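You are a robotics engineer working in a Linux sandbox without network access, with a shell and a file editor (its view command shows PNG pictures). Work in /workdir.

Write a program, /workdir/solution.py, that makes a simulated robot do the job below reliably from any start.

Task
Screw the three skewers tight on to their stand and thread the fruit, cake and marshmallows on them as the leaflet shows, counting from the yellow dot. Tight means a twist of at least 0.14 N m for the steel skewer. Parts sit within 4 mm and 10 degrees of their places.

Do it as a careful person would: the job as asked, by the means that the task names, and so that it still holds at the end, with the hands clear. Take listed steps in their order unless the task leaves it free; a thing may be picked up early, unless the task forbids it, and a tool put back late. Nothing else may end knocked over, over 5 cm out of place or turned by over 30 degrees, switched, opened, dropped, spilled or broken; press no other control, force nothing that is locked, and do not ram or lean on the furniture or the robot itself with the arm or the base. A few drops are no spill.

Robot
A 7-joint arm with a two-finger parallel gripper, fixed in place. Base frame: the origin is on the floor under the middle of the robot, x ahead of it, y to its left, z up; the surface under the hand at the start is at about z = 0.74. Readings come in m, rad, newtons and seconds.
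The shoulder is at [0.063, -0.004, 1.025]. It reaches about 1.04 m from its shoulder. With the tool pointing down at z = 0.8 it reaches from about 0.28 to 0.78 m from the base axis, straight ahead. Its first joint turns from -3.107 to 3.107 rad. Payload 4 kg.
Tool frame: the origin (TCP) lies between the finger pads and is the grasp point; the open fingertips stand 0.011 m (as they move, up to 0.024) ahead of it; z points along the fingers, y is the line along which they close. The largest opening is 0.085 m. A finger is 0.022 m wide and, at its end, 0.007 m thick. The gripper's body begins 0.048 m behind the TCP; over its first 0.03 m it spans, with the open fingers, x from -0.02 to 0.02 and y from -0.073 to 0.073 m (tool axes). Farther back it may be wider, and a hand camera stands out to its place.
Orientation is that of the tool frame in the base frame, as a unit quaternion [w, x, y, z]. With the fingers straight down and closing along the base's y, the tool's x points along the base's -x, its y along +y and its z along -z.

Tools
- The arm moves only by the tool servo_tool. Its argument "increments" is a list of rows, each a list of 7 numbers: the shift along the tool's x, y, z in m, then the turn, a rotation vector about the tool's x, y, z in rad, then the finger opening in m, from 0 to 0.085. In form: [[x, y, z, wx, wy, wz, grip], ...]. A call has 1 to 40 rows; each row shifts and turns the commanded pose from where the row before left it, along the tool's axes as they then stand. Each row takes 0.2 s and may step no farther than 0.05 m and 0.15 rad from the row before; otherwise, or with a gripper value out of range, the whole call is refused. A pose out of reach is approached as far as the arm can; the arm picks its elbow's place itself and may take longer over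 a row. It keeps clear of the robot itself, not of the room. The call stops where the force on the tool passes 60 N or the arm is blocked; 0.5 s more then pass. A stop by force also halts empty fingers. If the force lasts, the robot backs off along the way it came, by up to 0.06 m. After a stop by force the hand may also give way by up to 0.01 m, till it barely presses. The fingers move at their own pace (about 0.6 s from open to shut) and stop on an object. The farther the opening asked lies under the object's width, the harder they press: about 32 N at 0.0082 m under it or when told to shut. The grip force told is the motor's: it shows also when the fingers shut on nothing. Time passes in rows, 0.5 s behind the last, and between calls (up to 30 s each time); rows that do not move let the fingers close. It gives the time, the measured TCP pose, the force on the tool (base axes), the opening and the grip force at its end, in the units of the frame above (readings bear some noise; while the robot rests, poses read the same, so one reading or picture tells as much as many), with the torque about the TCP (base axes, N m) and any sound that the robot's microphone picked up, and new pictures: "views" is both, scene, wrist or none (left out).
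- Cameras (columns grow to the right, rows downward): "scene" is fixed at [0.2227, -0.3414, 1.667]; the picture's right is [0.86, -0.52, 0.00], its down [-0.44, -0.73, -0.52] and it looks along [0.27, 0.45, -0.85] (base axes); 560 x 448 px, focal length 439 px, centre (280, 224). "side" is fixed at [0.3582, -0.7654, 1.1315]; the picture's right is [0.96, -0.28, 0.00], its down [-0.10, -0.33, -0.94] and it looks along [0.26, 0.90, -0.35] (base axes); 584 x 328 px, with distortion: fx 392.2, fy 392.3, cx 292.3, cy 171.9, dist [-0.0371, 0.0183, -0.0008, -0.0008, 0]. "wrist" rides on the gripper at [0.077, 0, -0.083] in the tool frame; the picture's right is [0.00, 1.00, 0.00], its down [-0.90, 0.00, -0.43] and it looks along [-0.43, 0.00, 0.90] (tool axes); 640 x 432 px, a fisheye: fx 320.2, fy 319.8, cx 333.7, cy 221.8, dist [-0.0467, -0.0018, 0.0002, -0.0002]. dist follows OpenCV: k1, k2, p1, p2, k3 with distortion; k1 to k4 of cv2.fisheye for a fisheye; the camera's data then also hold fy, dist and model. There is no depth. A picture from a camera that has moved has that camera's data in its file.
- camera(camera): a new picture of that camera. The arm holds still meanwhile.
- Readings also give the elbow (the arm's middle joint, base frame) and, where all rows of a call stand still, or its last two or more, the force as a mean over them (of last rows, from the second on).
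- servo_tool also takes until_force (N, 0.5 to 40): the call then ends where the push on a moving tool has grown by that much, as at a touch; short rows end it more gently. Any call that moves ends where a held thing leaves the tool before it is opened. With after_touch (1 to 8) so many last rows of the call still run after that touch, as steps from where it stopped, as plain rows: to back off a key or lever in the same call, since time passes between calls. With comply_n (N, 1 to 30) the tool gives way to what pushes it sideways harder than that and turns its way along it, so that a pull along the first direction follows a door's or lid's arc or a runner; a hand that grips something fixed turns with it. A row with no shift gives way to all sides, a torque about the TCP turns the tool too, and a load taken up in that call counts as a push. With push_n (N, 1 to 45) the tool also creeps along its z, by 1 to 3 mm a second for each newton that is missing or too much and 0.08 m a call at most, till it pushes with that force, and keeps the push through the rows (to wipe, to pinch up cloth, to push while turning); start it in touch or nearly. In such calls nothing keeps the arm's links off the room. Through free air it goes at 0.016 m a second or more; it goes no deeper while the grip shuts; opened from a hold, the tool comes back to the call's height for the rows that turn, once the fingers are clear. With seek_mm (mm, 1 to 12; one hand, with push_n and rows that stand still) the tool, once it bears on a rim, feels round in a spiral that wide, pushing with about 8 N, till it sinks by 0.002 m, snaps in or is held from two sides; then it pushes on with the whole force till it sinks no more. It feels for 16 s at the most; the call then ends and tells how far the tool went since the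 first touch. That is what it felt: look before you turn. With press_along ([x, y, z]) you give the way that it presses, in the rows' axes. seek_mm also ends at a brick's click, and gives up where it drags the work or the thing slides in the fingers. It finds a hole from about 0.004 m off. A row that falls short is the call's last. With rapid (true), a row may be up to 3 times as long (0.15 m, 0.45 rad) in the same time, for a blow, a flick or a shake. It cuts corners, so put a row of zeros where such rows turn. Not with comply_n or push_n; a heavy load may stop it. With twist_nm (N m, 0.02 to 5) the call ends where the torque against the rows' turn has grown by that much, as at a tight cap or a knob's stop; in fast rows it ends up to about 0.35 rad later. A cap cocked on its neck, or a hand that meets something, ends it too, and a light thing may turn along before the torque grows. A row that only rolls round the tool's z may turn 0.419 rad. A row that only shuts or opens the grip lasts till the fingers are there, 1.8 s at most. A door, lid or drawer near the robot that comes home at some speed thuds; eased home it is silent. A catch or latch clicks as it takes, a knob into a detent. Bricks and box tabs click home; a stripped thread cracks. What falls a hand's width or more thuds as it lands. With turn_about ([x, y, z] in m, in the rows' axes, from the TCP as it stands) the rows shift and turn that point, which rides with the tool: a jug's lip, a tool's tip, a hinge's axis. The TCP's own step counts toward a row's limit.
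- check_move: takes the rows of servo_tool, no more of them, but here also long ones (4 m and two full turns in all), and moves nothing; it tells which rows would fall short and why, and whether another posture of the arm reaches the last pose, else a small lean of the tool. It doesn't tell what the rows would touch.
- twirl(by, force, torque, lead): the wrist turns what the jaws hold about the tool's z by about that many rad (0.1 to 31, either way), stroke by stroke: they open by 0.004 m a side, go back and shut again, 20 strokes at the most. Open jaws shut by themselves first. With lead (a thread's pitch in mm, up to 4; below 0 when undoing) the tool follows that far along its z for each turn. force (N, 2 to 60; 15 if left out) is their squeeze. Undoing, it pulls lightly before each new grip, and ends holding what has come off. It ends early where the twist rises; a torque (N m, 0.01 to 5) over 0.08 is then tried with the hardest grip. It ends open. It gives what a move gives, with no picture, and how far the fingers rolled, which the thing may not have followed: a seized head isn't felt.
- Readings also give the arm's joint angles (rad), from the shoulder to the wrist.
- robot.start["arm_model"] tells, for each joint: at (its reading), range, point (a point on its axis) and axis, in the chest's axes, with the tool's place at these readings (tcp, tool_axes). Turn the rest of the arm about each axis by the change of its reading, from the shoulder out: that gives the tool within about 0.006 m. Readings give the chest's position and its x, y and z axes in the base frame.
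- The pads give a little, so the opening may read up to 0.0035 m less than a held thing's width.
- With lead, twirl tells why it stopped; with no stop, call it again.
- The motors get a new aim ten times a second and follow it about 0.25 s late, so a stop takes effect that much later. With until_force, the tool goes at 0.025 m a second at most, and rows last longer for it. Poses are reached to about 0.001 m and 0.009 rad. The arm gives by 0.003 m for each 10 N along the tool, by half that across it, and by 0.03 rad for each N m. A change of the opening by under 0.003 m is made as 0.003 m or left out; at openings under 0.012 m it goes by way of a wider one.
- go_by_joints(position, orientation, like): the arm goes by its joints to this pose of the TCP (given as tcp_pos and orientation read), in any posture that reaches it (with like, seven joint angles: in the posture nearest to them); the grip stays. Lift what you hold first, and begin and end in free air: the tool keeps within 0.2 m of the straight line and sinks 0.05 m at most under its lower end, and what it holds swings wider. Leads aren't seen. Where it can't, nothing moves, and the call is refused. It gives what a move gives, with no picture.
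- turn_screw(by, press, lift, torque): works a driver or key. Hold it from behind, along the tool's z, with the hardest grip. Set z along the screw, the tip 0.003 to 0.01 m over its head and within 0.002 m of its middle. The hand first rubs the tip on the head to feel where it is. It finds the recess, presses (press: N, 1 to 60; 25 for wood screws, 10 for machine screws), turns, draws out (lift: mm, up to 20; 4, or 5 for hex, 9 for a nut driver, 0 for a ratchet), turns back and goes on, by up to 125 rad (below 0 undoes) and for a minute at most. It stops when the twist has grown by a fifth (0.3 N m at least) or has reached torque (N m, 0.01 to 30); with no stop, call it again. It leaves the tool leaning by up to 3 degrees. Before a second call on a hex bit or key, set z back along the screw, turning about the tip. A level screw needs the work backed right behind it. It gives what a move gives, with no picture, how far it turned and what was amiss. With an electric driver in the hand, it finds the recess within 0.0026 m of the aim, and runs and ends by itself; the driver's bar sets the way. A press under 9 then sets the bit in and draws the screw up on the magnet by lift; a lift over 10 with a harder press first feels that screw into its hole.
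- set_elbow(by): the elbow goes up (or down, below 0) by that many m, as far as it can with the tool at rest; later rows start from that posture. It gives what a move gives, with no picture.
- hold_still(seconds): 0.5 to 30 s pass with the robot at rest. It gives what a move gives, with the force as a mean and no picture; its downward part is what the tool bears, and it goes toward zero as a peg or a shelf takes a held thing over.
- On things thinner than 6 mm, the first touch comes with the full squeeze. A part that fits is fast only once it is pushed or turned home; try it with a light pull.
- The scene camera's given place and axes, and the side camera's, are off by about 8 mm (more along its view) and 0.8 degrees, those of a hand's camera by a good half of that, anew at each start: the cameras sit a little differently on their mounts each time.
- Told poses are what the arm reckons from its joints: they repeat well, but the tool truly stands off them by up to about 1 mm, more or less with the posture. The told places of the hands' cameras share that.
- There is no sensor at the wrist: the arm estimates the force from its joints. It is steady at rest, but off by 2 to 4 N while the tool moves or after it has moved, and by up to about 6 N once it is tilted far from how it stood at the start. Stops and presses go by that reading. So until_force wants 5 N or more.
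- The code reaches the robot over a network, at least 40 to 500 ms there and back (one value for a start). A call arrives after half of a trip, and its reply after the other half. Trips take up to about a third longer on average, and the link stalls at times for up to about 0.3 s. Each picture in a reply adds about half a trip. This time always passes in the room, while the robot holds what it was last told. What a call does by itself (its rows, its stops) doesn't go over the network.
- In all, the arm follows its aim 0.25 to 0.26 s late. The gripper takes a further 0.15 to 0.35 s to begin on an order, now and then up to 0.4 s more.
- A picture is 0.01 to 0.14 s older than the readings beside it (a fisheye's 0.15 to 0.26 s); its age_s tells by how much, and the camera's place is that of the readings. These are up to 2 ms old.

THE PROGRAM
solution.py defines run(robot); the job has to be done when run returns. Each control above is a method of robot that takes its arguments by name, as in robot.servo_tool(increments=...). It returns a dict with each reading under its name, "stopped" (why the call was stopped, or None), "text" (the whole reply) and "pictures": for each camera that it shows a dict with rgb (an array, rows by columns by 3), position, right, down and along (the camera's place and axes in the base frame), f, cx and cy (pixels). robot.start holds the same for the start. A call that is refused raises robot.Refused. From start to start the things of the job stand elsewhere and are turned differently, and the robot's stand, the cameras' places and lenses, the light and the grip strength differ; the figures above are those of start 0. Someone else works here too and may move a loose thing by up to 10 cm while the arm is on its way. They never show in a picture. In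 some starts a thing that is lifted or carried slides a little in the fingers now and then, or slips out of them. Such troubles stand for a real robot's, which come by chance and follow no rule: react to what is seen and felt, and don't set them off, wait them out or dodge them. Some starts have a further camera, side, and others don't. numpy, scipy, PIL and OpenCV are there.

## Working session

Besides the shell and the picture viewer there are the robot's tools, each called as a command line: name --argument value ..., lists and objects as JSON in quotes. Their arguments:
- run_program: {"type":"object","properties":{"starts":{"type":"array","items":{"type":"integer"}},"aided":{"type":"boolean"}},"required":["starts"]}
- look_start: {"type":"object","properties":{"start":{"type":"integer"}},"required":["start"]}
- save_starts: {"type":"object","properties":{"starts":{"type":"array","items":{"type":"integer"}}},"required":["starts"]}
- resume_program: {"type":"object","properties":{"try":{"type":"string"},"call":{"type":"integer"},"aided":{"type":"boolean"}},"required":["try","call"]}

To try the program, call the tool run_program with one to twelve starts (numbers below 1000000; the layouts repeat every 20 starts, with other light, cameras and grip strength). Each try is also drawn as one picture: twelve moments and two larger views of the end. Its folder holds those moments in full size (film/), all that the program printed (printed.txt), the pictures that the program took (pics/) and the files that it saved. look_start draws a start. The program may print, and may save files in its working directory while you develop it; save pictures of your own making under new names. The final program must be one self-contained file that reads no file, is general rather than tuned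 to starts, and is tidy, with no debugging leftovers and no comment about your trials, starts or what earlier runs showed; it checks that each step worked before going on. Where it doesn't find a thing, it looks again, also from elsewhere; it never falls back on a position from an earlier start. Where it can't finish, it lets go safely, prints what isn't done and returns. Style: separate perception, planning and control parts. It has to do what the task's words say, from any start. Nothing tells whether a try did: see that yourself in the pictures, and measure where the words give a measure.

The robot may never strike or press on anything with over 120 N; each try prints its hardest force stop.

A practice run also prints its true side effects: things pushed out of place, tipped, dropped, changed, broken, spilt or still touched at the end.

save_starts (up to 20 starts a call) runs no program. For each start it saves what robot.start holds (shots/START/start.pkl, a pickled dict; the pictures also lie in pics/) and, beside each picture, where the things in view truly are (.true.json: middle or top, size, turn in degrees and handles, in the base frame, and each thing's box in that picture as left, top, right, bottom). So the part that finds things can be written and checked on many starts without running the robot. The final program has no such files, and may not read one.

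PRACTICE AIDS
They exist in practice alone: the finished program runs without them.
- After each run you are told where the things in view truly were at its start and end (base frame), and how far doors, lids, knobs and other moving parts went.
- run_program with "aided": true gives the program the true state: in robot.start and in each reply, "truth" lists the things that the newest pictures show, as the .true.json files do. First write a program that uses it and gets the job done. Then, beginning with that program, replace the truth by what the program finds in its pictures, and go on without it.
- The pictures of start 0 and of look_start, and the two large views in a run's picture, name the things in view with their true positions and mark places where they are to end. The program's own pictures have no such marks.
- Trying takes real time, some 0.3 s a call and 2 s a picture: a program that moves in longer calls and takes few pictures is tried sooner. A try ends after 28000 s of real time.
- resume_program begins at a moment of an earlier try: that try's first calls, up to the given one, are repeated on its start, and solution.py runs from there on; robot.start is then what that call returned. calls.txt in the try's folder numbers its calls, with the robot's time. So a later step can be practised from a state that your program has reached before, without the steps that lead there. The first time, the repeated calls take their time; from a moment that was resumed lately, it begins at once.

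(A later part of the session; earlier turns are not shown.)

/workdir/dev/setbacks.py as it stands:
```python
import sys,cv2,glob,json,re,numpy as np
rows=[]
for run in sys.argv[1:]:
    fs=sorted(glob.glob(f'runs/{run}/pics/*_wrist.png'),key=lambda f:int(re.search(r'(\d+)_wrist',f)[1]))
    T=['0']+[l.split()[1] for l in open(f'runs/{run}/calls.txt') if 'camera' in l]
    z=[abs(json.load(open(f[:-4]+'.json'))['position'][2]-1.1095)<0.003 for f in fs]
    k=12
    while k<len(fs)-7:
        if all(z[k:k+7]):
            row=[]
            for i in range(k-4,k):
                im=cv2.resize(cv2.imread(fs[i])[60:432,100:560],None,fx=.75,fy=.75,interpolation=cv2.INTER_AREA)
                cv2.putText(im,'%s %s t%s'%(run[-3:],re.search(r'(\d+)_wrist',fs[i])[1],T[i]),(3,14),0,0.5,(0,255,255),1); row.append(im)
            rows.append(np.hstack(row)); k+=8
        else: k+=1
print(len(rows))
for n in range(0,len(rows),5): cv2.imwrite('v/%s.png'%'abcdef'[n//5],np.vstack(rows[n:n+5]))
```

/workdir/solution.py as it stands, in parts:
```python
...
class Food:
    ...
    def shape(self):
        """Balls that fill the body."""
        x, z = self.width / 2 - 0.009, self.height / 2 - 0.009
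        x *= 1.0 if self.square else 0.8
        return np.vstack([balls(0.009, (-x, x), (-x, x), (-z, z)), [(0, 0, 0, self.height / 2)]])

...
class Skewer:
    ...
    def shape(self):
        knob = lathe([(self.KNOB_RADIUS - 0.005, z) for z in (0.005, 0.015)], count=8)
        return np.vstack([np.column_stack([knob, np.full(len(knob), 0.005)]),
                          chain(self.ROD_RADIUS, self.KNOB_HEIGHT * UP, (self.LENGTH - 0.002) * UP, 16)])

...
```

View /workdir/v/berries.png

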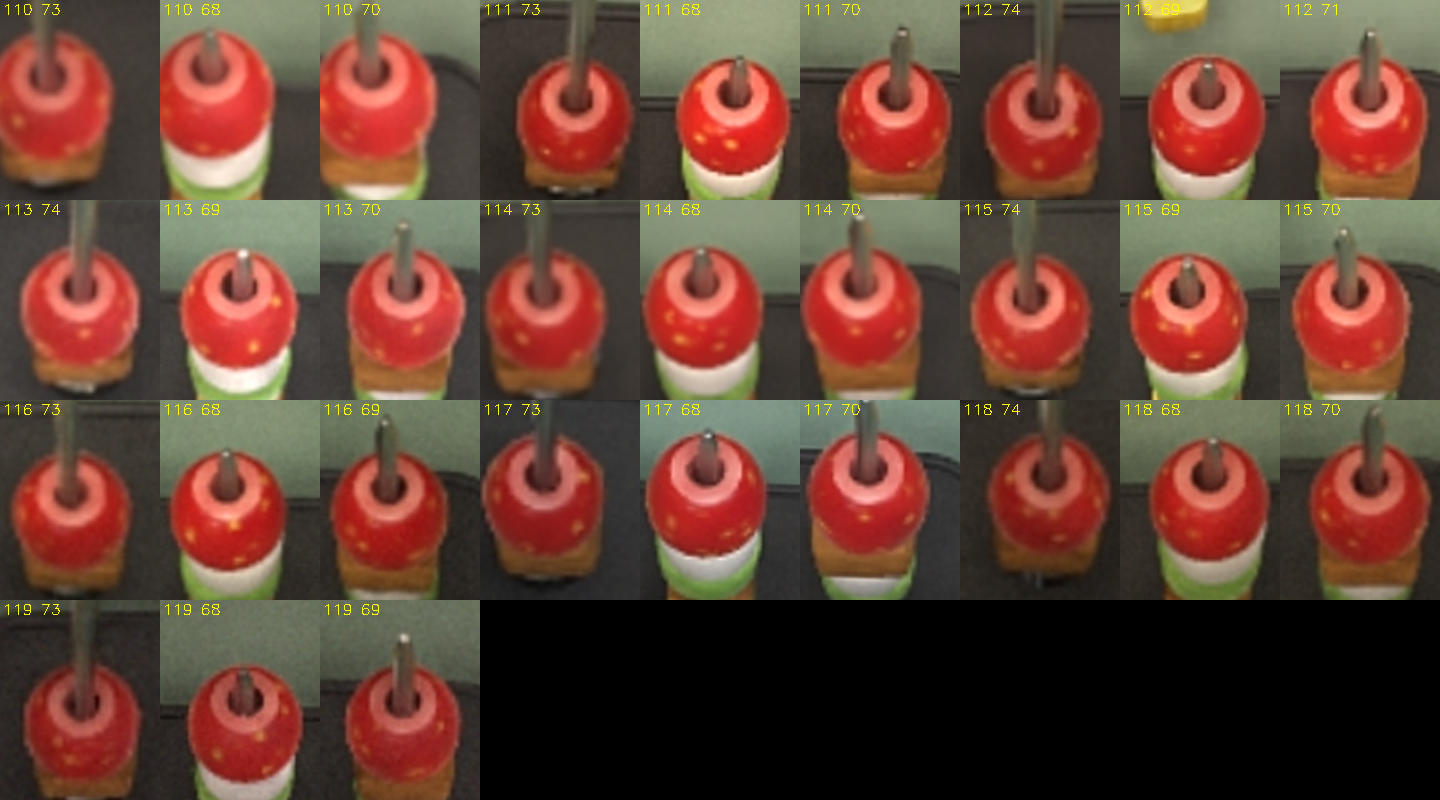

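View /workdir/v/a.png

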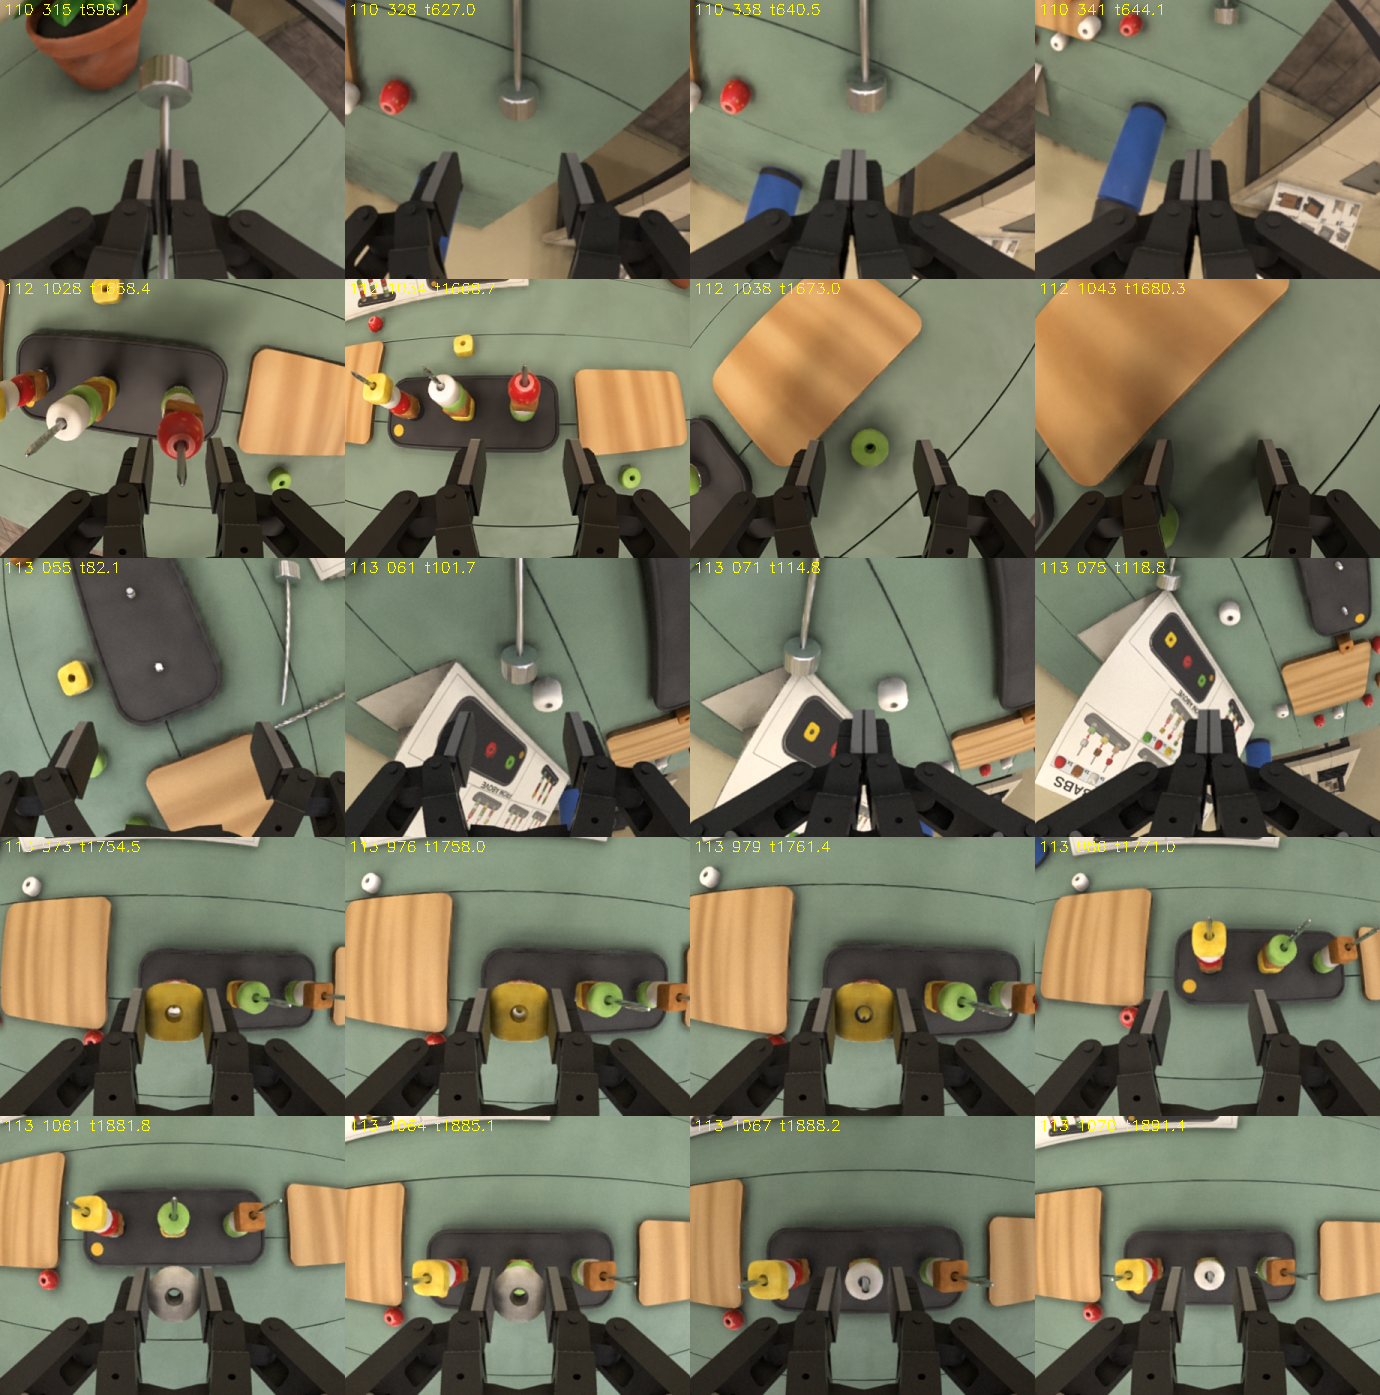

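View /workdir/v/b.png

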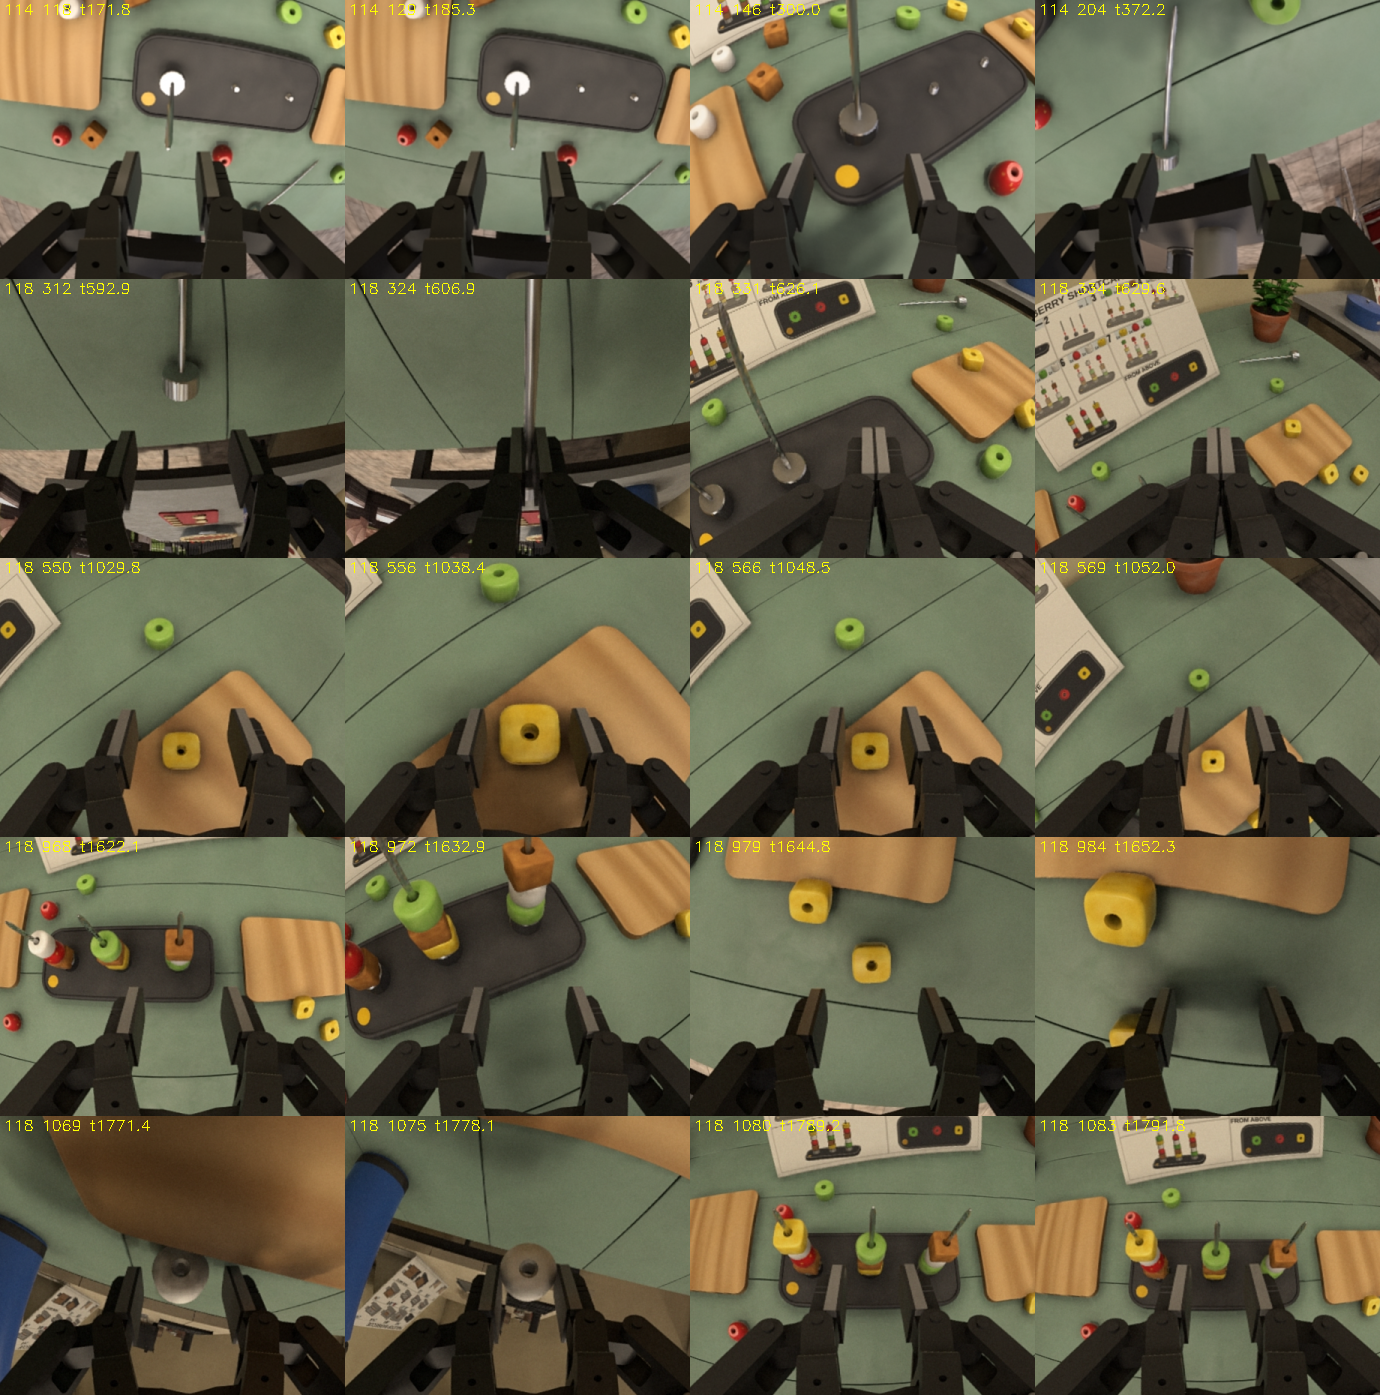

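```bash
cd /workdir; md5sum solution.py
```

```text
3231e5176a910620daec4f96167f93d6  solution.py
```

run_program --starts '[120,121,122,123,124,125,126,127,128,129]'

```text
start 120: the program ran to its end; ended at 1882 s after 1133 calls; force stops 0; side effects: none; picture: runs/033_start120/film.png
truly, at the start (base frame, m): cake cube middle [0.469, 0.501, 0.753], turned -101.0 degrees; cored strawberry middle [0.461, 0.331, 0.754], turned 178.0 degrees; marshmallow middle [0.762, 0.425, 0.753], turned -11.0 degrees; pineapple chunk middle [0.722, -0.044, 0.75], turned -49.0 degrees; melon round middle [0.617, -0.009, 0.755], turned 3.0 degrees; pineapple chunk middle [0.475, 0.015, 0.75], turned 82.0 degrees; cake cube middle [0.498, 0.257, 0.753], turned 128.0 degrees; melon round middle [0.468, 0.084, 0.751], turned -33.0 degrees; marshmallow middle [0.617, 0.308, 0.753], turned 176.0 degrees; cored strawberry middle [0.518, 0.564, 0.754], turned 80.0 degrees; melon round middle [0.491, -0.125, 0.751], turned 60.0 degrees; marshmallow middle [0.463, 0.397, 0.753], turned 141.0 degrees; cake cube middle [0.527, 0.428, 0.765], turned -4.0 degrees; cored strawberry middle [0.698, 0.253, 0.754], turned -166.0 degrees; pineapple chunk middle [0.549, 0.001, 0.755], turned 180.0 degrees; steel skewer middle [0.762, 0.071, 0.749], turned -8.0 degrees
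truly, at the end (base frame, m): cake cube middle [0.584, 0.15, 0.809], turned -178.0 degrees; cored strawberry middle [0.584, 0.15, 0.884], turned 161.0 degrees; marshmallow middle [0.585, 0.231, 0.843], turned -40.0 degrees; pineapple chunk middle [0.584, 0.07, 0.888], turned 0.0 degrees; melon round middle [0.585, 0.23, 0.887], turned 113.0 degrees; pineapple chunk middle [0.585, 0.23, 0.866], turned 90.0 degrees; cake cube middle [0.584, 0.07, 0.837], turned 90.0 degrees; melon round middle [0.584, 0.07, 0.787], turned 69.0 degrees; marshmallow middle [0.585, 0.149, 0.857], turned -81.0 degrees; cored strawberry middle [0.586, 0.23, 0.816], turned 26.0 degrees; melon round middle [0.584, 0.15, 0.833], turned 61.0 degrees; marshmallow middle [0.584, 0.069, 0.811], turned -177.0 degrees; cake cube middle [0.585, 0.23, 0.789], turned -92.0 degrees; cored strawberry middle [0.584, 0.07, 0.864], turned 177.0 degrees; pineapple chunk middle [0.584, 0.15, 0.786], turned -89.0 degrees; steel skewer middle [0.584, 0.15, 0.837], turned 162.0 degrees
thread the strawberry on skewer 3: the strawberry is not between the fingers
All three skewers are screwed on and threaded.

start 121: the program ran to its end; ended at 2580 s after 1297 calls; force stops 0; side effects: none; picture: runs/033_start121/film.png
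truly, at the start (base frame, m): cake cube middle [0.48, 0.159, 0.753], turned 150.0 degrees; cored strawberry middle [0.468, -0.03, 0.754], turned 69.0 degrees; marshmallow middle [0.697, 0.271, 0.765], turned -100.0 degrees; pineapple chunk middle [0.471, -0.119, 0.75], turned -126.0 degrees; melon round middle [0.702, -0.07, 0.751], turned -85.0 degrees; pineapple chunk middle [0.542, -0.526, 0.75], turned -141.0 degrees; cake cube middle [0.593, 0.077, 0.765], turned 81.0 degrees; melon round middle [0.566, -0.384, 0.763], turned 71.0 degrees; marshmallow middle [0.574, 0.338, 0.753], turned -32.0 degrees; cored strawberry middle [0.64, 0.04, 0.754], turned -142.0 degrees; melon round middle [0.478, -0.349, 0.751], turned -64.0 degrees; marshmallow middle [0.701, 0.052, 0.753], turned 167.0 degrees; cake cube middle [0.649, 0.296, 0.753], turned -86.0 degrees; cored strawberry middle [0.5, 0.104, 0.754], turned 117.0 degrees; pineapple chunk middle [0.689, -0.369, 0.75], turned -43.0 degrees; steel skewer middle [0.489, -0.19, 0.749], turned 132.0 degrees
truly, at the end (base frame, m): cake cube middle [0.585, -0.101, 0.809], turned -178.0 degrees; cored strawberry middle [0.584, -0.019, 0.816], turned 3.0 degrees; marshmallow middle [0.585, -0.021, 0.843], turned -129.0 degrees; pineapple chunk middle [0.585, -0.019, 0.866], turned -89.0 degrees; melon round middle [0.584, -0.02, 0.887], turned -84.0 degrees; pineapple chunk middle [0.584, -0.101, 0.786], turned -90.0 degrees; cake cube middle [0.585, -0.02, 0.789], turned -4.0 degrees; melon round middle [0.584, -0.179, 0.787], turned 113.0 degrees; marshmallow middle [0.584, -0.181, 0.811], turned -62.0 degrees; cored strawberry middle [0.585, -0.101, 0.884], turned -77.0 degrees; melon round middle [0.584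, -0.101, 0.833], turned -12.0 degrees; marshmallow middle [0.584, -0.101, 0.857], turned -109.0 degrees; cake cube middle [0.584, -0.181, 0.837], turned -179.0 degrees; cored strawberry middle [0.585, -0.18, 0.864], turned 89.0 degrees; pineapple chunk middle [0.584, -0.18, 0.888], turned 1.0 degrees; steel skewer middle [0.585, -0.02, 0.837], turned 123.0 degrees
set skewer 3 on its stud: the skewer is not in the hand
All three skewers are screwed on and threaded.

start 122: the program ran to its end; ended at 2499 s after 1479 calls; force stops 0; side effects: none; picture: runs/033_start122/film.png
truly, at the start (base frame, m): cake cube middle [0.47, 0.449, 0.753], turned -27.0 degrees; cored strawberry middle [0.64, 0.659, 0.754], turned 17.0 degrees; marshmallow middle [0.664, 0.48, 0.765], turned -149.0 degrees; pineapple chunk middle [0.543, -0.145, 0.762], turned 172.0 degrees; melon round middle [0.717, 0.113, 0.751], turned 61.0 degrees; pineapple chunk middle [0.461, -0.05, 0.75], turned -25.0 degrees; cake cube middle [0.732, 0.328, 0.753], turned -85.0 degrees; melon round middle [0.671, -0.223, 0.751], turned -90.0 degrees; marshmallow middle [0.539, 0.451, 0.765], turned -92.0 degrees; cored strawberry middle [0.734, 0.277, 0.754], turned -73.0 degrees; melon round middle [0.459, 0.047, 0.751], turned 135.0 degrees; marshmallow middle [0.752, 0.572, 0.753], turned 115.0 degrees; cake cube middle [0.473, 0.237, 0.753], turned -111.0 degrees; cored strawberry middle [0.677, 0.175, 0.754], turned 29.0 degrees; pineapple chunk middle [0.764, -0.204, 0.75], turned -168.0 degrees; steel skewer middle [0.823, -0.012, 0.749], turned 43.0 degrees
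truly, at the end (base frame, m): cake cube middle [0.585, 0.279, 0.789], turned -94.0 degrees; cored strawberry middle [0.584, 0.2, 0.884], turned 7.0 degrees; marshmallow middle [0.586, 0.2, 0.857], turned -82.0 degrees; pineapple chunk middle [0.585, 0.28, 0.866], turned 179.0 degrees; melon round middle [0.585, 0.199, 0.833], turned 23.0 degrees; pineapple chunk middle [0.585, 0.12, 0.888], turned -1.0 degrees; cake cube middle [0.585, 0.119, 0.837], turned -92.0 degrees; melon round middle [0.584, 0.119, 0.787], turned -30.0 degrees; marshmallow middle [0.585, 0.12, 0.811], turned -92.0 degrees; cored strawberry middle [0.584, 0.28, 0.816], turned -104.0 degrees; melon round middle [0.585, 0.279, 0.887], turned 151.0 degrees; marshmallow middle [0.585, 0.279, 0.843], turned 38.0 degrees; cake cube middle [0.585, 0.199, 0.809], turned -179.0 degrees; cored strawberry middle [0.584, 0.12, 0.864], turned 16.0 degrees; pineapple chunk middle [0.584, 0.199, 0.786], turned -177.0 degrees; steel skewer middle [0.584, 0.12, 0.837], turned 153.0 degrees
set skewer 1 on its stud: the skewer is not in the hand
set skewer 3 on its stud: go_by_joints was refused: it found no way there; nothing moved
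thread the marshmallow on skewer 1: the marshmallow is not in the hand
thread the cake on skewer 3: the cake is not between the fingers
thread the strawberry on skewer 2: the strawberry is not in the hand
thread the strawberry on skewer 2: the strawberry is not in the hand
All three skewers are screwed on and threaded.

start 123: the program ran to its end; ended at 2076 s after 1219 calls; force stops 0; side effects: none; picture: runs/033_start123/film.png
truly, at the start (base frame, m): cake cube middle [0.564, 0.473, 0.765], turned 158.0 degrees; cored strawberry middle [0.693, 0.158, 0.754], turned -109.0 degrees; marshmallow middle [0.747, 0.165, 0.753], turned -10.0 degrees; pineapple chunk middle [0.712, -0.087, 0.75], turned 11.0 degrees; melon round middle [0.459, -0.017, 0.751], turned 19.0 degrees; pineapple chunk middle [0.535, -0.38, 0.75], turned 65.0 degrees; cake cube middle [0.471, 0.194, 0.753], turned 20.0 degrees; melon round middle [0.476, -0.111, 0.751], turned 73.0 degrees; marshmallow middle [0.495, 0.25, 0.753], turned -9.0 degrees; cored strawberry middle [0.674, 0.106, 0.754], turned 164.0 degrees; melon round middle [0.635, -0.457, 0.751], turned -96.0 degrees; marshmallow middle [0.51, 0.415, 0.765], turned 65.0 degrees; cake cube middle [0.73, 0.095, 0.753], turned 178.0 degrees; cored strawberry middle [0.651, 0.289, 0.754], turned 175.0 degrees; pineapple chunk middle [0.789, -0.182, 0.75], turned -51.0 degrees; steel skewer middle [0.712, -0.406, 0.749], turned 179.0 degrees
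truly, at the end (base frame, m): cake cube middle [0.585, 0.131, 0.789], turned 89.0 degrees; cored strawberry middle [0.585, 0.13, 0.816], turned -64.0 degrees; marshmallow middle [0.584, 0.13, 0.843], turned -10.0 degrees; pineapple chunk middle [0.584, 0.131, 0.866], turned 0.0 degrees; melon round middle [0.585, 0.131, 0.887], turned 32.0 degrees; pineapple chunk middle [0.585, 0.051, 0.786], turned 90.0 degrees; cake cube middle [0.584, 0.051, 0.809], turned -90.0 degrees; melon round middle [0.585, 0.05, 0.833], turned 24.0 degrees; marshmallow middle [0.585, 0.051, 0.857], turned -84.0 degrees; cored strawberry middle [0.584, -0.03, 0.864], turned 132.0 degrees; melon round middle [0.583, -0.03, 0.787], turned -40.0 degrees; marshmallow middle [0.584, -0.029, 0.811], turned 61.0 degrees; cake cube middle [0.585, -0.029, 0.837], turned -179.0 degrees; cored strawberry middle [0.585, 0.05, 0.884], turned -170.0 degrees; pineapple chunk middle [0.584, -0.029, 0.888], turned -1.0 degrees; steel skewer middle [0.584, 0.05, 0.837], turned 150.0 degrees
thread the pineapple on skewer 2: the pineapple is not in the hand
thread the pineapple on skewer 2: the pineapple is not in the hand
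All three skewers are screwed on and threaded.

start 124: the program ran to its end; ended at 2292 s after 1183 calls; force stops 0; side effects: none; picture: runs/033_start124/film.png
truly, at the start (base frame, m): cake cube middle [0.707, 0.293, 0.754], turned -164.0 degrees; cored strawberry middle [0.58, 0.371, 0.754], turned 75.0 degrees; marshmallow middle [0.733, 0.213, 0.753], turned -47.0 degrees; pineapple chunk middle [0.852, -0.156, 0.75], turned -129.0 degrees; melon round middle [0.588, -0.092, 0.763], turned 111.0 degrees; pineapple chunk middle [0.529, 0.11, 0.75], turned 44.0 degrees; cake cube middle [0.793, 0.485, 0.765], turned 165.0 degrees; melon round middle [0.727, -0.302, 0.751], turned -131.0 degrees; marshmallow middle [0.524, 0.27, 0.753], turned -45.0 degrees; cored strawberry middle [0.719, 0.58, 0.754], turned -53.0 degrees; melon round middle [0.78, 0.059, 0.751], turned -144.0 degrees; marshmallow middle [0.758, 0.165, 0.753], turned 87.0 degrees; cake cube middle [0.549, 0.527, 0.753], turned -128.0 degrees; cored strawberry middle [0.529, 0.452, 0.754], turned -34.0 degrees; pineapple chunk middle [0.601, -0.257, 0.75], turned 31.0 degrees; steel skewer middle [0.728, 0.077, 0.749], turned 87.0 degrees
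truly, at the end (base frame, m): cake cube middle [0.635, 0.07, 0.837], turned 2.0 degrees; cored strawberry middle [0.635, 0.151, 0.884], turned -83.0 degrees; marshmallow middle [0.635, 0.23, 0.843], turned -101.0 degrees; pineapple chunk middle [0.635, 0.071, 0.888], turned -89.0 degrees; melon round middle [0.635, 0.15, 0.833], turned 127.0 degrees; pineapple chunk middle [0.635, 0.23, 0.866], turned 0.0 degrees; cake cube middle [0.635, 0.15, 0.809], turned 89.0 degrees; melon round middle [0.635, 0.07, 0.787], turned -131.0 degrees; marshmallow middle [0.635, 0.071, 0.811], turned -61.0 degrees; cored strawberry middle [0.634, 0.071, 0.864], turned -71.0 degrees; melon round middle [0.634, 0.23, 0.887], turned -141.0 degrees; marshmallow middle [0.635, 0.15, 0.857], turned 44.0 degrees; cake cube middle [0.635, 0.231, 0.789], turned 180.0 degrees; cored strawberry middle [0.635, 0.23, 0.816], turned -55.0 degrees; pineapple chunk middle [0.636, 0.15, 0.786], turned 89.0 degrees; steel skewer middle [0.635, 0.23, 0.837], turned 176.0 degrees
thread the marshmallow on skewer 1: the marshmallow is not between the fingers
All three skewers are screwed on and threaded.

start 125: the program ran to its end; ended at 2280 s after 1195 calls; force stops 0; side effects: none; picture: runs/033_start125/film.png
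truly, at the start (base frame, m): cake cube middle [0.637, 0.404, 0.765], turned 83.0 degrees; cored strawberry middle [0.671, 0.244, 0.754], turned 178.0 degrees; marshmallow middle [0.757, 0.248, 0.753], turned 124.0 degrees; pineapple chunk middle [0.531, -0.334, 0.75], turned -70.0 degrees; melon round middle [0.466, 0.114, 0.751], turned 83.0 degrees; pineapple chunk middle [0.458, -0.229, 0.75], turned -150.0 degrees; cake cube middle [0.731, 0.348, 0.753], turned 177.0 degrees; melon round middle [0.743, 0.134, 0.751], turned 124.0 degrees; marshmallow middle [0.467, 0.309, 0.753], turned -110.0 degrees; cored strawberry middle [0.746, 0.502, 0.754], turned 0.0 degrees; melon round middle [0.528, -0.244, 0.763], turned 82.0 degrees; marshmallow middle [0.694, 0.531, 0.753], turned 35.0 degrees; cake cube middle [0.471, 0.485, 0.753], turned -107.0 degrees; cored strawberry middle [0.469, 0.366, 0.754], turned 140.0 degrees; pineapple chunk middle [0.585, -0.173, 0.762], turned 8.0 degrees; steel skewer middle [0.756, -0.181, 0.749], turned 53.0 degrees
truly, at the end (base frame, m): cake cube middle [0.586, 0.1, 0.809], turned -2.0 degrees; cored strawberry middle [0.586, 0.101, 0.884], turned 120.0 degrees; marshmallow middle [0.585, 0.1, 0.857], turned 111.0 degrees; pineapple chunk middle [0.585, 0.181, 0.866], turned 0.0 degrees; melon round middle [0.585, 0.181, 0.887], turned 83.0 degrees; pineapple chunk middle [0.585, 0.021, 0.888], turned -177.0 degrees; cake cube middle [0.585, 0.021, 0.837], turned -179.0 degrees; melon round middle [0.586, 0.1, 0.833], turned 119.0 degrees; marshmallow middle [0.585, 0.021, 0.811], turned -102.0 degrees; cored strawberry middle [0.585, 0.02, 0.864], turned -43.0 degrees; melon round middle [0.585, 0.019, 0.787],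 turned 172.0 degrees; marshmallow middle [0.584, 0.18, 0.843], turned -9.0 degrees; cake cube middle [0.586, 0.18, 0.789], turned 180.0 degrees; cored strawberry middle [0.584, 0.18, 0.816], turned 141.0 degrees; pineapple chunk middle [0.585, 0.101, 0.786], turned -1.0 degrees; steel skewer middle [0.585, 0.02, 0.837], turned -117.0 degrees
thread the marshmallow on skewer 3: the marshmallow is not in the hand
thread the marshmallow on skewer 3: the skewer's tip missed the hole
All three skewers are screwed on and threaded.

start 126: the program ran to its end; ended at 2020 s after 1147 calls; force stops 0; side effects: none; picture: runs/033_start126/film.png
truly, at the start (base frame, m): cake cube middle [0.47, 0.296, 0.753], turned -33.0 degrees; cored strawberry middle [0.707, 0.551, 0.754], turned 39.0 degrees; marshmallow middle [0.55, 0.33, 0.765], turned -167.0 degrees; pineapple chunk middle [0.619, -0.234, 0.75], turned 158.0 degrees; melon round middle [0.555, -0.036, 0.763], turned 175.0 degrees; pineapple chunk middle [0.472, -0.162, 0.75], turned 131.0 degrees; cake cube middle [0.533, 0.55, 0.753], turned 173.0 degrees; melon round middle [0.534, -0.251, 0.751], turned -60.0 degrees; marshmallow middle [0.476, 0.375, 0.753], turned 107.0 degrees; cored strawberry middle [0.507, 0.439, 0.757], turned 173.0 degrees; melon round middle [0.789, -0.227, 0.751], turned 70.0 degrees; marshmallow middle [0.531, 0.495, 0.765], turned -94.0 degrees; cake cube middle [0.777, 0.502, 0.753], turned -76.0 degrees; cored strawberry middle [0.606, 0.429, 0.766], turned -93.0 degrees; pineapple chunk middle [0.707, 0.006, 0.75], turned 139.0 degrees; steel skewer middle [0.699, 0.166, 0.749], turned -85.0 degrees
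truly, at the end (base frame, m): cake cube middle [0.586, 0.07, 0.837], turned -5.0 degrees; cored strawberry middle [0.585, 0.07, 0.864], turned -5.0 degrees; marshmallow middle [0.584, 0.069, 0.811], turned -169.0 degrees; pineapple chunk middle [0.585, 0.07, 0.888], turned -89.0 degrees; melon round middle [0.583, 0.23, 0.887], turned -168.0 degrees; pineapple chunk middle [0.584, 0.149, 0.786], turned 91.0 degrees; cake cube middle [0.585, 0.149, 0.809], turned 90.0 degrees; melon round middle [0.584, 0.15, 0.833], turned -85.0 degrees; marshmallow middle [0.584, 0.15, 0.857], turned -36.0 degrees; cored strawberry middle [0.584, 0.151, 0.884], turned 177.0 degrees; melon round middle [0.585, 0.07, 0.787], turned 146.0 degrees; marshmallow middle [0.585, 0.23, 0.843], turned -165.0 degrees; cake cube middle [0.584, 0.23, 0.789], turned -91.0 degrees; cored strawberry middle [0.584, 0.231, 0.816], turned -123.0 degrees; pineapple chunk middle [0.584, 0.23, 0.866], turned 178.0 degrees; steel skewer middle [0.584, 0.23, 0.837], turned 170.0 degrees
thread the marshmallow on skewer 2: the marshmallow is not in the hand
All three skewers are screwed on and threaded.

start 127: the program ran to its end; ended at 1897 s after 1095 calls; force stops 0; side effects: none; picture: runs/033_start127/film.png
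truly, at the start (base frame, m): cake cube middle [0.491, 0.349, 0.754], turned -68.0 degrees; cored strawberry middle [0.691, 0.15, 0.754], turned -173.0 degrees; marshmallow middle [0.753, 0.427, 0.753], turned -166.0 degrees; pineapple chunk middle [0.567, -0.294, 0.762], turned 130.0 degrees; melon round middle [0.751, -0.326, 0.751], turned -142.0 degrees; pineapple chunk middle [0.564, -0.175, 0.762], turned 3.0 degrees; cake cube middle [0.748, 0.227, 0.754], turned -106.0 degrees; melon round middle [0.761, 0.027, 0.751], turned 125.0 degrees; marshmallow middle [0.495, 0.445, 0.753], turned 103.0 degrees; cored strawberry middle [0.645, 0.467, 0.754], turned -126.0 degrees; melon round middle [0.658, -0.343, 0.751], turned -150.0 degrees; marshmallow middle [0.483, 0.279, 0.753], turned -142.0 degrees; cake cube middle [0.467, 0.19, 0.753], turned -95.0 degrees; cored strawberry middle [0.672, 0.307, 0.766], turned 41.0 degrees; pineapple chunk middle [0.526, -0.381, 0.75], turned 5.0 degrees; steel skewer middle [0.731, -0.073, 0.749], turned -127.0 degrees
truly, at the end (base frame, m): cake cube middle [0.585, -0.031, 0.837], turned 179.0 degrees; cored strawberry middle [0.585, 0.05, 0.884], turned -157.0 degrees; marshmallow middle [0.585, 0.13, 0.843], turned 173.0 degrees; pineapple chunk middle [0.584, 0.049, 0.786], turned -178.0 degrees; melon round middle [0.585, -0.03, 0.787], turned -82.0 degrees; pineapple chunk middle [0.585, 0.129, 0.866], turned 1.0 degrees; cake cube middle [0.584, 0.05, 0.809], turned -178.0 degrees; melon round middle [0.585, 0.13, 0.887], turned 141.0 degrees; marshmallow middle [0.585, -0.031, 0.811], turned 88.0 degrees; cored strawberry middle [0.585, -0.03, 0.864], turned -172.0 degrees; melon round middle [0.584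, 0.05, 0.833], turned -133.0 degrees; marshmallow middle [0.585, 0.05, 0.857], turned -167.0 degrees; cake cube middle [0.585, 0.129, 0.789], turned -179.0 degrees; cored strawberry middle [0.586, 0.13, 0.816], turned -3.0 degrees; pineapple chunk middle [0.585, -0.031, 0.888], turned -1.0 degrees; steel skewer middle [0.585, -0.03, 0.837], turned -149.0 degrees
All three skewers are screwed on and threaded.

start 128: the program ran to its end; ended at 2281 s after 1083 calls; force stops 0; side effects: none; picture: runs/033_start128/film.png
truly, at the start (base frame, m): cake cube middle [0.476, 0.136, 0.753], turned -168.0 degrees; cored strawberry middle [0.694, 0.116, 0.754], turned -124.0 degrees; marshmallow middle [0.494, 0.321, 0.753], turned 132.0 degrees; pineapple chunk middle [0.53, -0.413, 0.75], turned -22.0 degrees; melon round middle [0.482, -0.203, 0.751], turned 24.0 degrees; pineapple chunk middle [0.62, -0.16, 0.755], turned -20.0 degrees; cake cube middle [0.675, 0.423, 0.753], turned 75.0 degrees; melon round middle [0.727, 0.001, 0.751], turned -167.0 degrees; marshmallow middle [0.77, 0.36, 0.753], turned -153.0 degrees; cored strawberry middle [0.751, 0.222, 0.754], turned -20.0 degrees; melon round middle [0.703, -0.214, 0.751], turned -13.0 degrees; marshmallow middle [0.486, 0.266, 0.753], turned -153.0 degrees; cake cube middle [0.508, 0.406, 0.753], turned 115.0 degrees; cored strawberry middle [0.567, 0.211, 0.766], turned -179.0 degrees; pineapple chunk middle [0.769, -0.42, 0.75], turned -109.0 degrees; steel skewer middle [0.44, -0.082, 0.749], turned 76.0 degrees
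truly, at the end (base frame, m): cake cube middle [0.585, -0.079, 0.837], turned 89.0 degrees; cored strawberry middle [0.584, 0.001, 0.884], turned -118.0 degrees; marshmallow middle [0.585, 0.001, 0.857], turned 132.0 degrees; pineapple chunk middle [0.584, 0.08, 0.866], turned 90.0 degrees; melon round middle [0.584, -0.08, 0.787], turned 117.0 degrees; pineapple chunk middle [0.585, -0.079, 0.888], turned -93.0 degrees; cake cube middle [0.585, 0.0, 0.809], turned 92.0 degrees; melon round middle [0.584, 0.079, 0.887], turned -166.0 degrees; marshmallow middle [0.586, -0.081, 0.811], turned -131.0 degrees; cored strawberry middle [0.584, -0.079, 0.864], turned -48.0 degrees; melon round middle [0.584, -0.001, 0.833], turned 21.0 degrees; marshmallow middle [0.584, 0.079, 0.843], turned 172.0 degrees; cake cube middle [0.585, 0.08, 0.789], turned 3.0 degrees; cored strawberry middle [0.584, 0.079, 0.816], turned 151.0 degrees; pineapple chunk middle [0.584, 0.001, 0.786], turned -90.0 degrees; steel skewer middle [0.584, 0.08, 0.837], turned 153.0 degrees
thread the melon on skewer 2: the melon is not between the fingers
All three skewers are screwed on and threaded.

start 129: the program ran to its end; ended at 1890 s after 1104 calls; force stops 0; side effects: none; picture: runs/033_start129/film.png
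truly, at the start (base frame, m): cake cube middle [0.716, 0.105, 0.753], turned 154.0 degrees; cored strawberry middle [0.667, 0.329, 0.766], turned 122.0 degrees; marshmallow middle [0.63, 0.406, 0.753], turned 85.0 degrees; pineapple chunk middle [0.449, -0.033, 0.75], turned -134.0 degrees; melon round middle [0.751, -0.206, 0.751], turned 34.0 degrees; pineapple chunk middle [0.654, -0.27, 0.762], turned 122.0 degrees; cake cube middle [0.697, 0.045, 0.753], turned -112.0 degrees; melon round middle [0.465, -0.251, 0.751], turned -2.0 degrees; marshmallow middle [0.484, 0.123, 0.753], turned -152.0 degrees; cored strawberry middle [0.559, 0.229, 0.766], turned -127.0 degrees; melon round middle [0.574, -0.403, 0.751], turned 161.0 degrees; marshmallow middle [0.75, 0.325, 0.753], turned 35.0 degrees; cake cube middle [0.513, 0.41, 0.753], turned 89.0 degrees; cored strawberry middle [0.682, -0.018, 0.754], turned 92.0 degrees; pineapple chunk middle [0.588, -0.248, 0.762], turned 52.0 degrees; steel skewer middle [0.757, -0.025, 0.749], turned -88.0 degrees
truly, at the end (base frame, m): cake cube middle [0.585, 0.079, 0.789], turned 91.0 degrees; cored strawberry middle [0.585, 0.079, 0.816], turned 123.0 degrees; marshmallow middle [0.585, 0.079, 0.843], turned 13.0 degrees; pineapple chunk middle [0.585, -0.08, 0.888], turned -91.0 degrees; melon round middle [0.585, -0.081, 0.787], turned 66.0 degrees; pineapple chunk middle [0.585, 0.08, 0.866], turned -179.0 degrees; cake cube middle [0.585, -0.081, 0.837], turned -180.0 degrees; melon round middle [0.584, -0.001, 0.833], turned 23.0 degrees; marshmallow middle [0.585, 0.0, 0.857], turned -137.0 degrees; cored strawberry middle [0.585, -0.08, 0.864], turned -158.0 degrees; melon round middle [0.586, 0.08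, 0.887], turned 130.0 degrees; marshmallow middle [0.586, -0.08, 0.811], turned 40.0 degrees; cake cube middle [0.585, 0.0, 0.809], turned 4.0 degrees; cored strawberry middle [0.585, 0.001, 0.884], turned 137.0 degrees; pineapple chunk middle [0.585, -0.001, 0.786], turned 91.0 degrees; steel skewer middle [0.585, 0.0, 0.837], turned -145.0 degrees
All three skewers are screwed on and threaded.
```

```bash
cd /workdir; md5sum solution.py runs/033_start120/solution.py; python3 dev/berries.py 033_start120,.584,.15 033_start121,.584,-.1 033_start122,.585,.2 033_start123,.585,.05 033_start124,.635,.15 033_start125,.585,.1 033_start126,.584,.15 033_start127,.585,.05 033_start128,.585,0 033_start129,.585,0 && python3 -c "
import cv2; cv2.imwrite('v/berries.png',cv2.resize(cv2.imread('v/a.png'),None,fx=.7,fy=.7,interpolation=cv2.INTER_AREA))" && python3 dev/setbacks.py 033_start120 033_start121 033_start122 033_start123 033_start124 033_start125 033_start126 033_start128 && python3 - <<'E'
import cv2,numpy as np,glob
ims=[cv2.imread(f'v/{c}.png') for c in 'abc']
H=max(i.shape[0] for i in ims)
ims=[np.vstack([i,np.zeros((H-i.shape[0],i.shape[1],3),np.uint8)])[:,345:] for i in ims]
cv2.imwrite('v/sb.png',cv2.resize(np.hstack(ims),None,fx=.55,fy=.55,interpolation=cv2.INTER_AREA))
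E2=[]
for s in range(110,130):
    f=sorted(glob.glob(f'runs/03[23]_start{s}/film/*.png'))[-1]; im=cv2.resize(cv2.imread(f),(280,224),interpolation=cv2.INTER_AREA); cv2.putText(im,str(s),(3,16),0,.55,(0,255,255),1); E2.append(im)
cv2.imwrite('v/ends.png',np.vstack([np.hstack(E2[k:k+5]) for k in range(0,20,5)]))
E
```

```text
3231e5176a910620daec4f96167f93d6  solution.py
3231e5176a910620daec4f96167f93d6  runs/033_start120/solution.py
15
```

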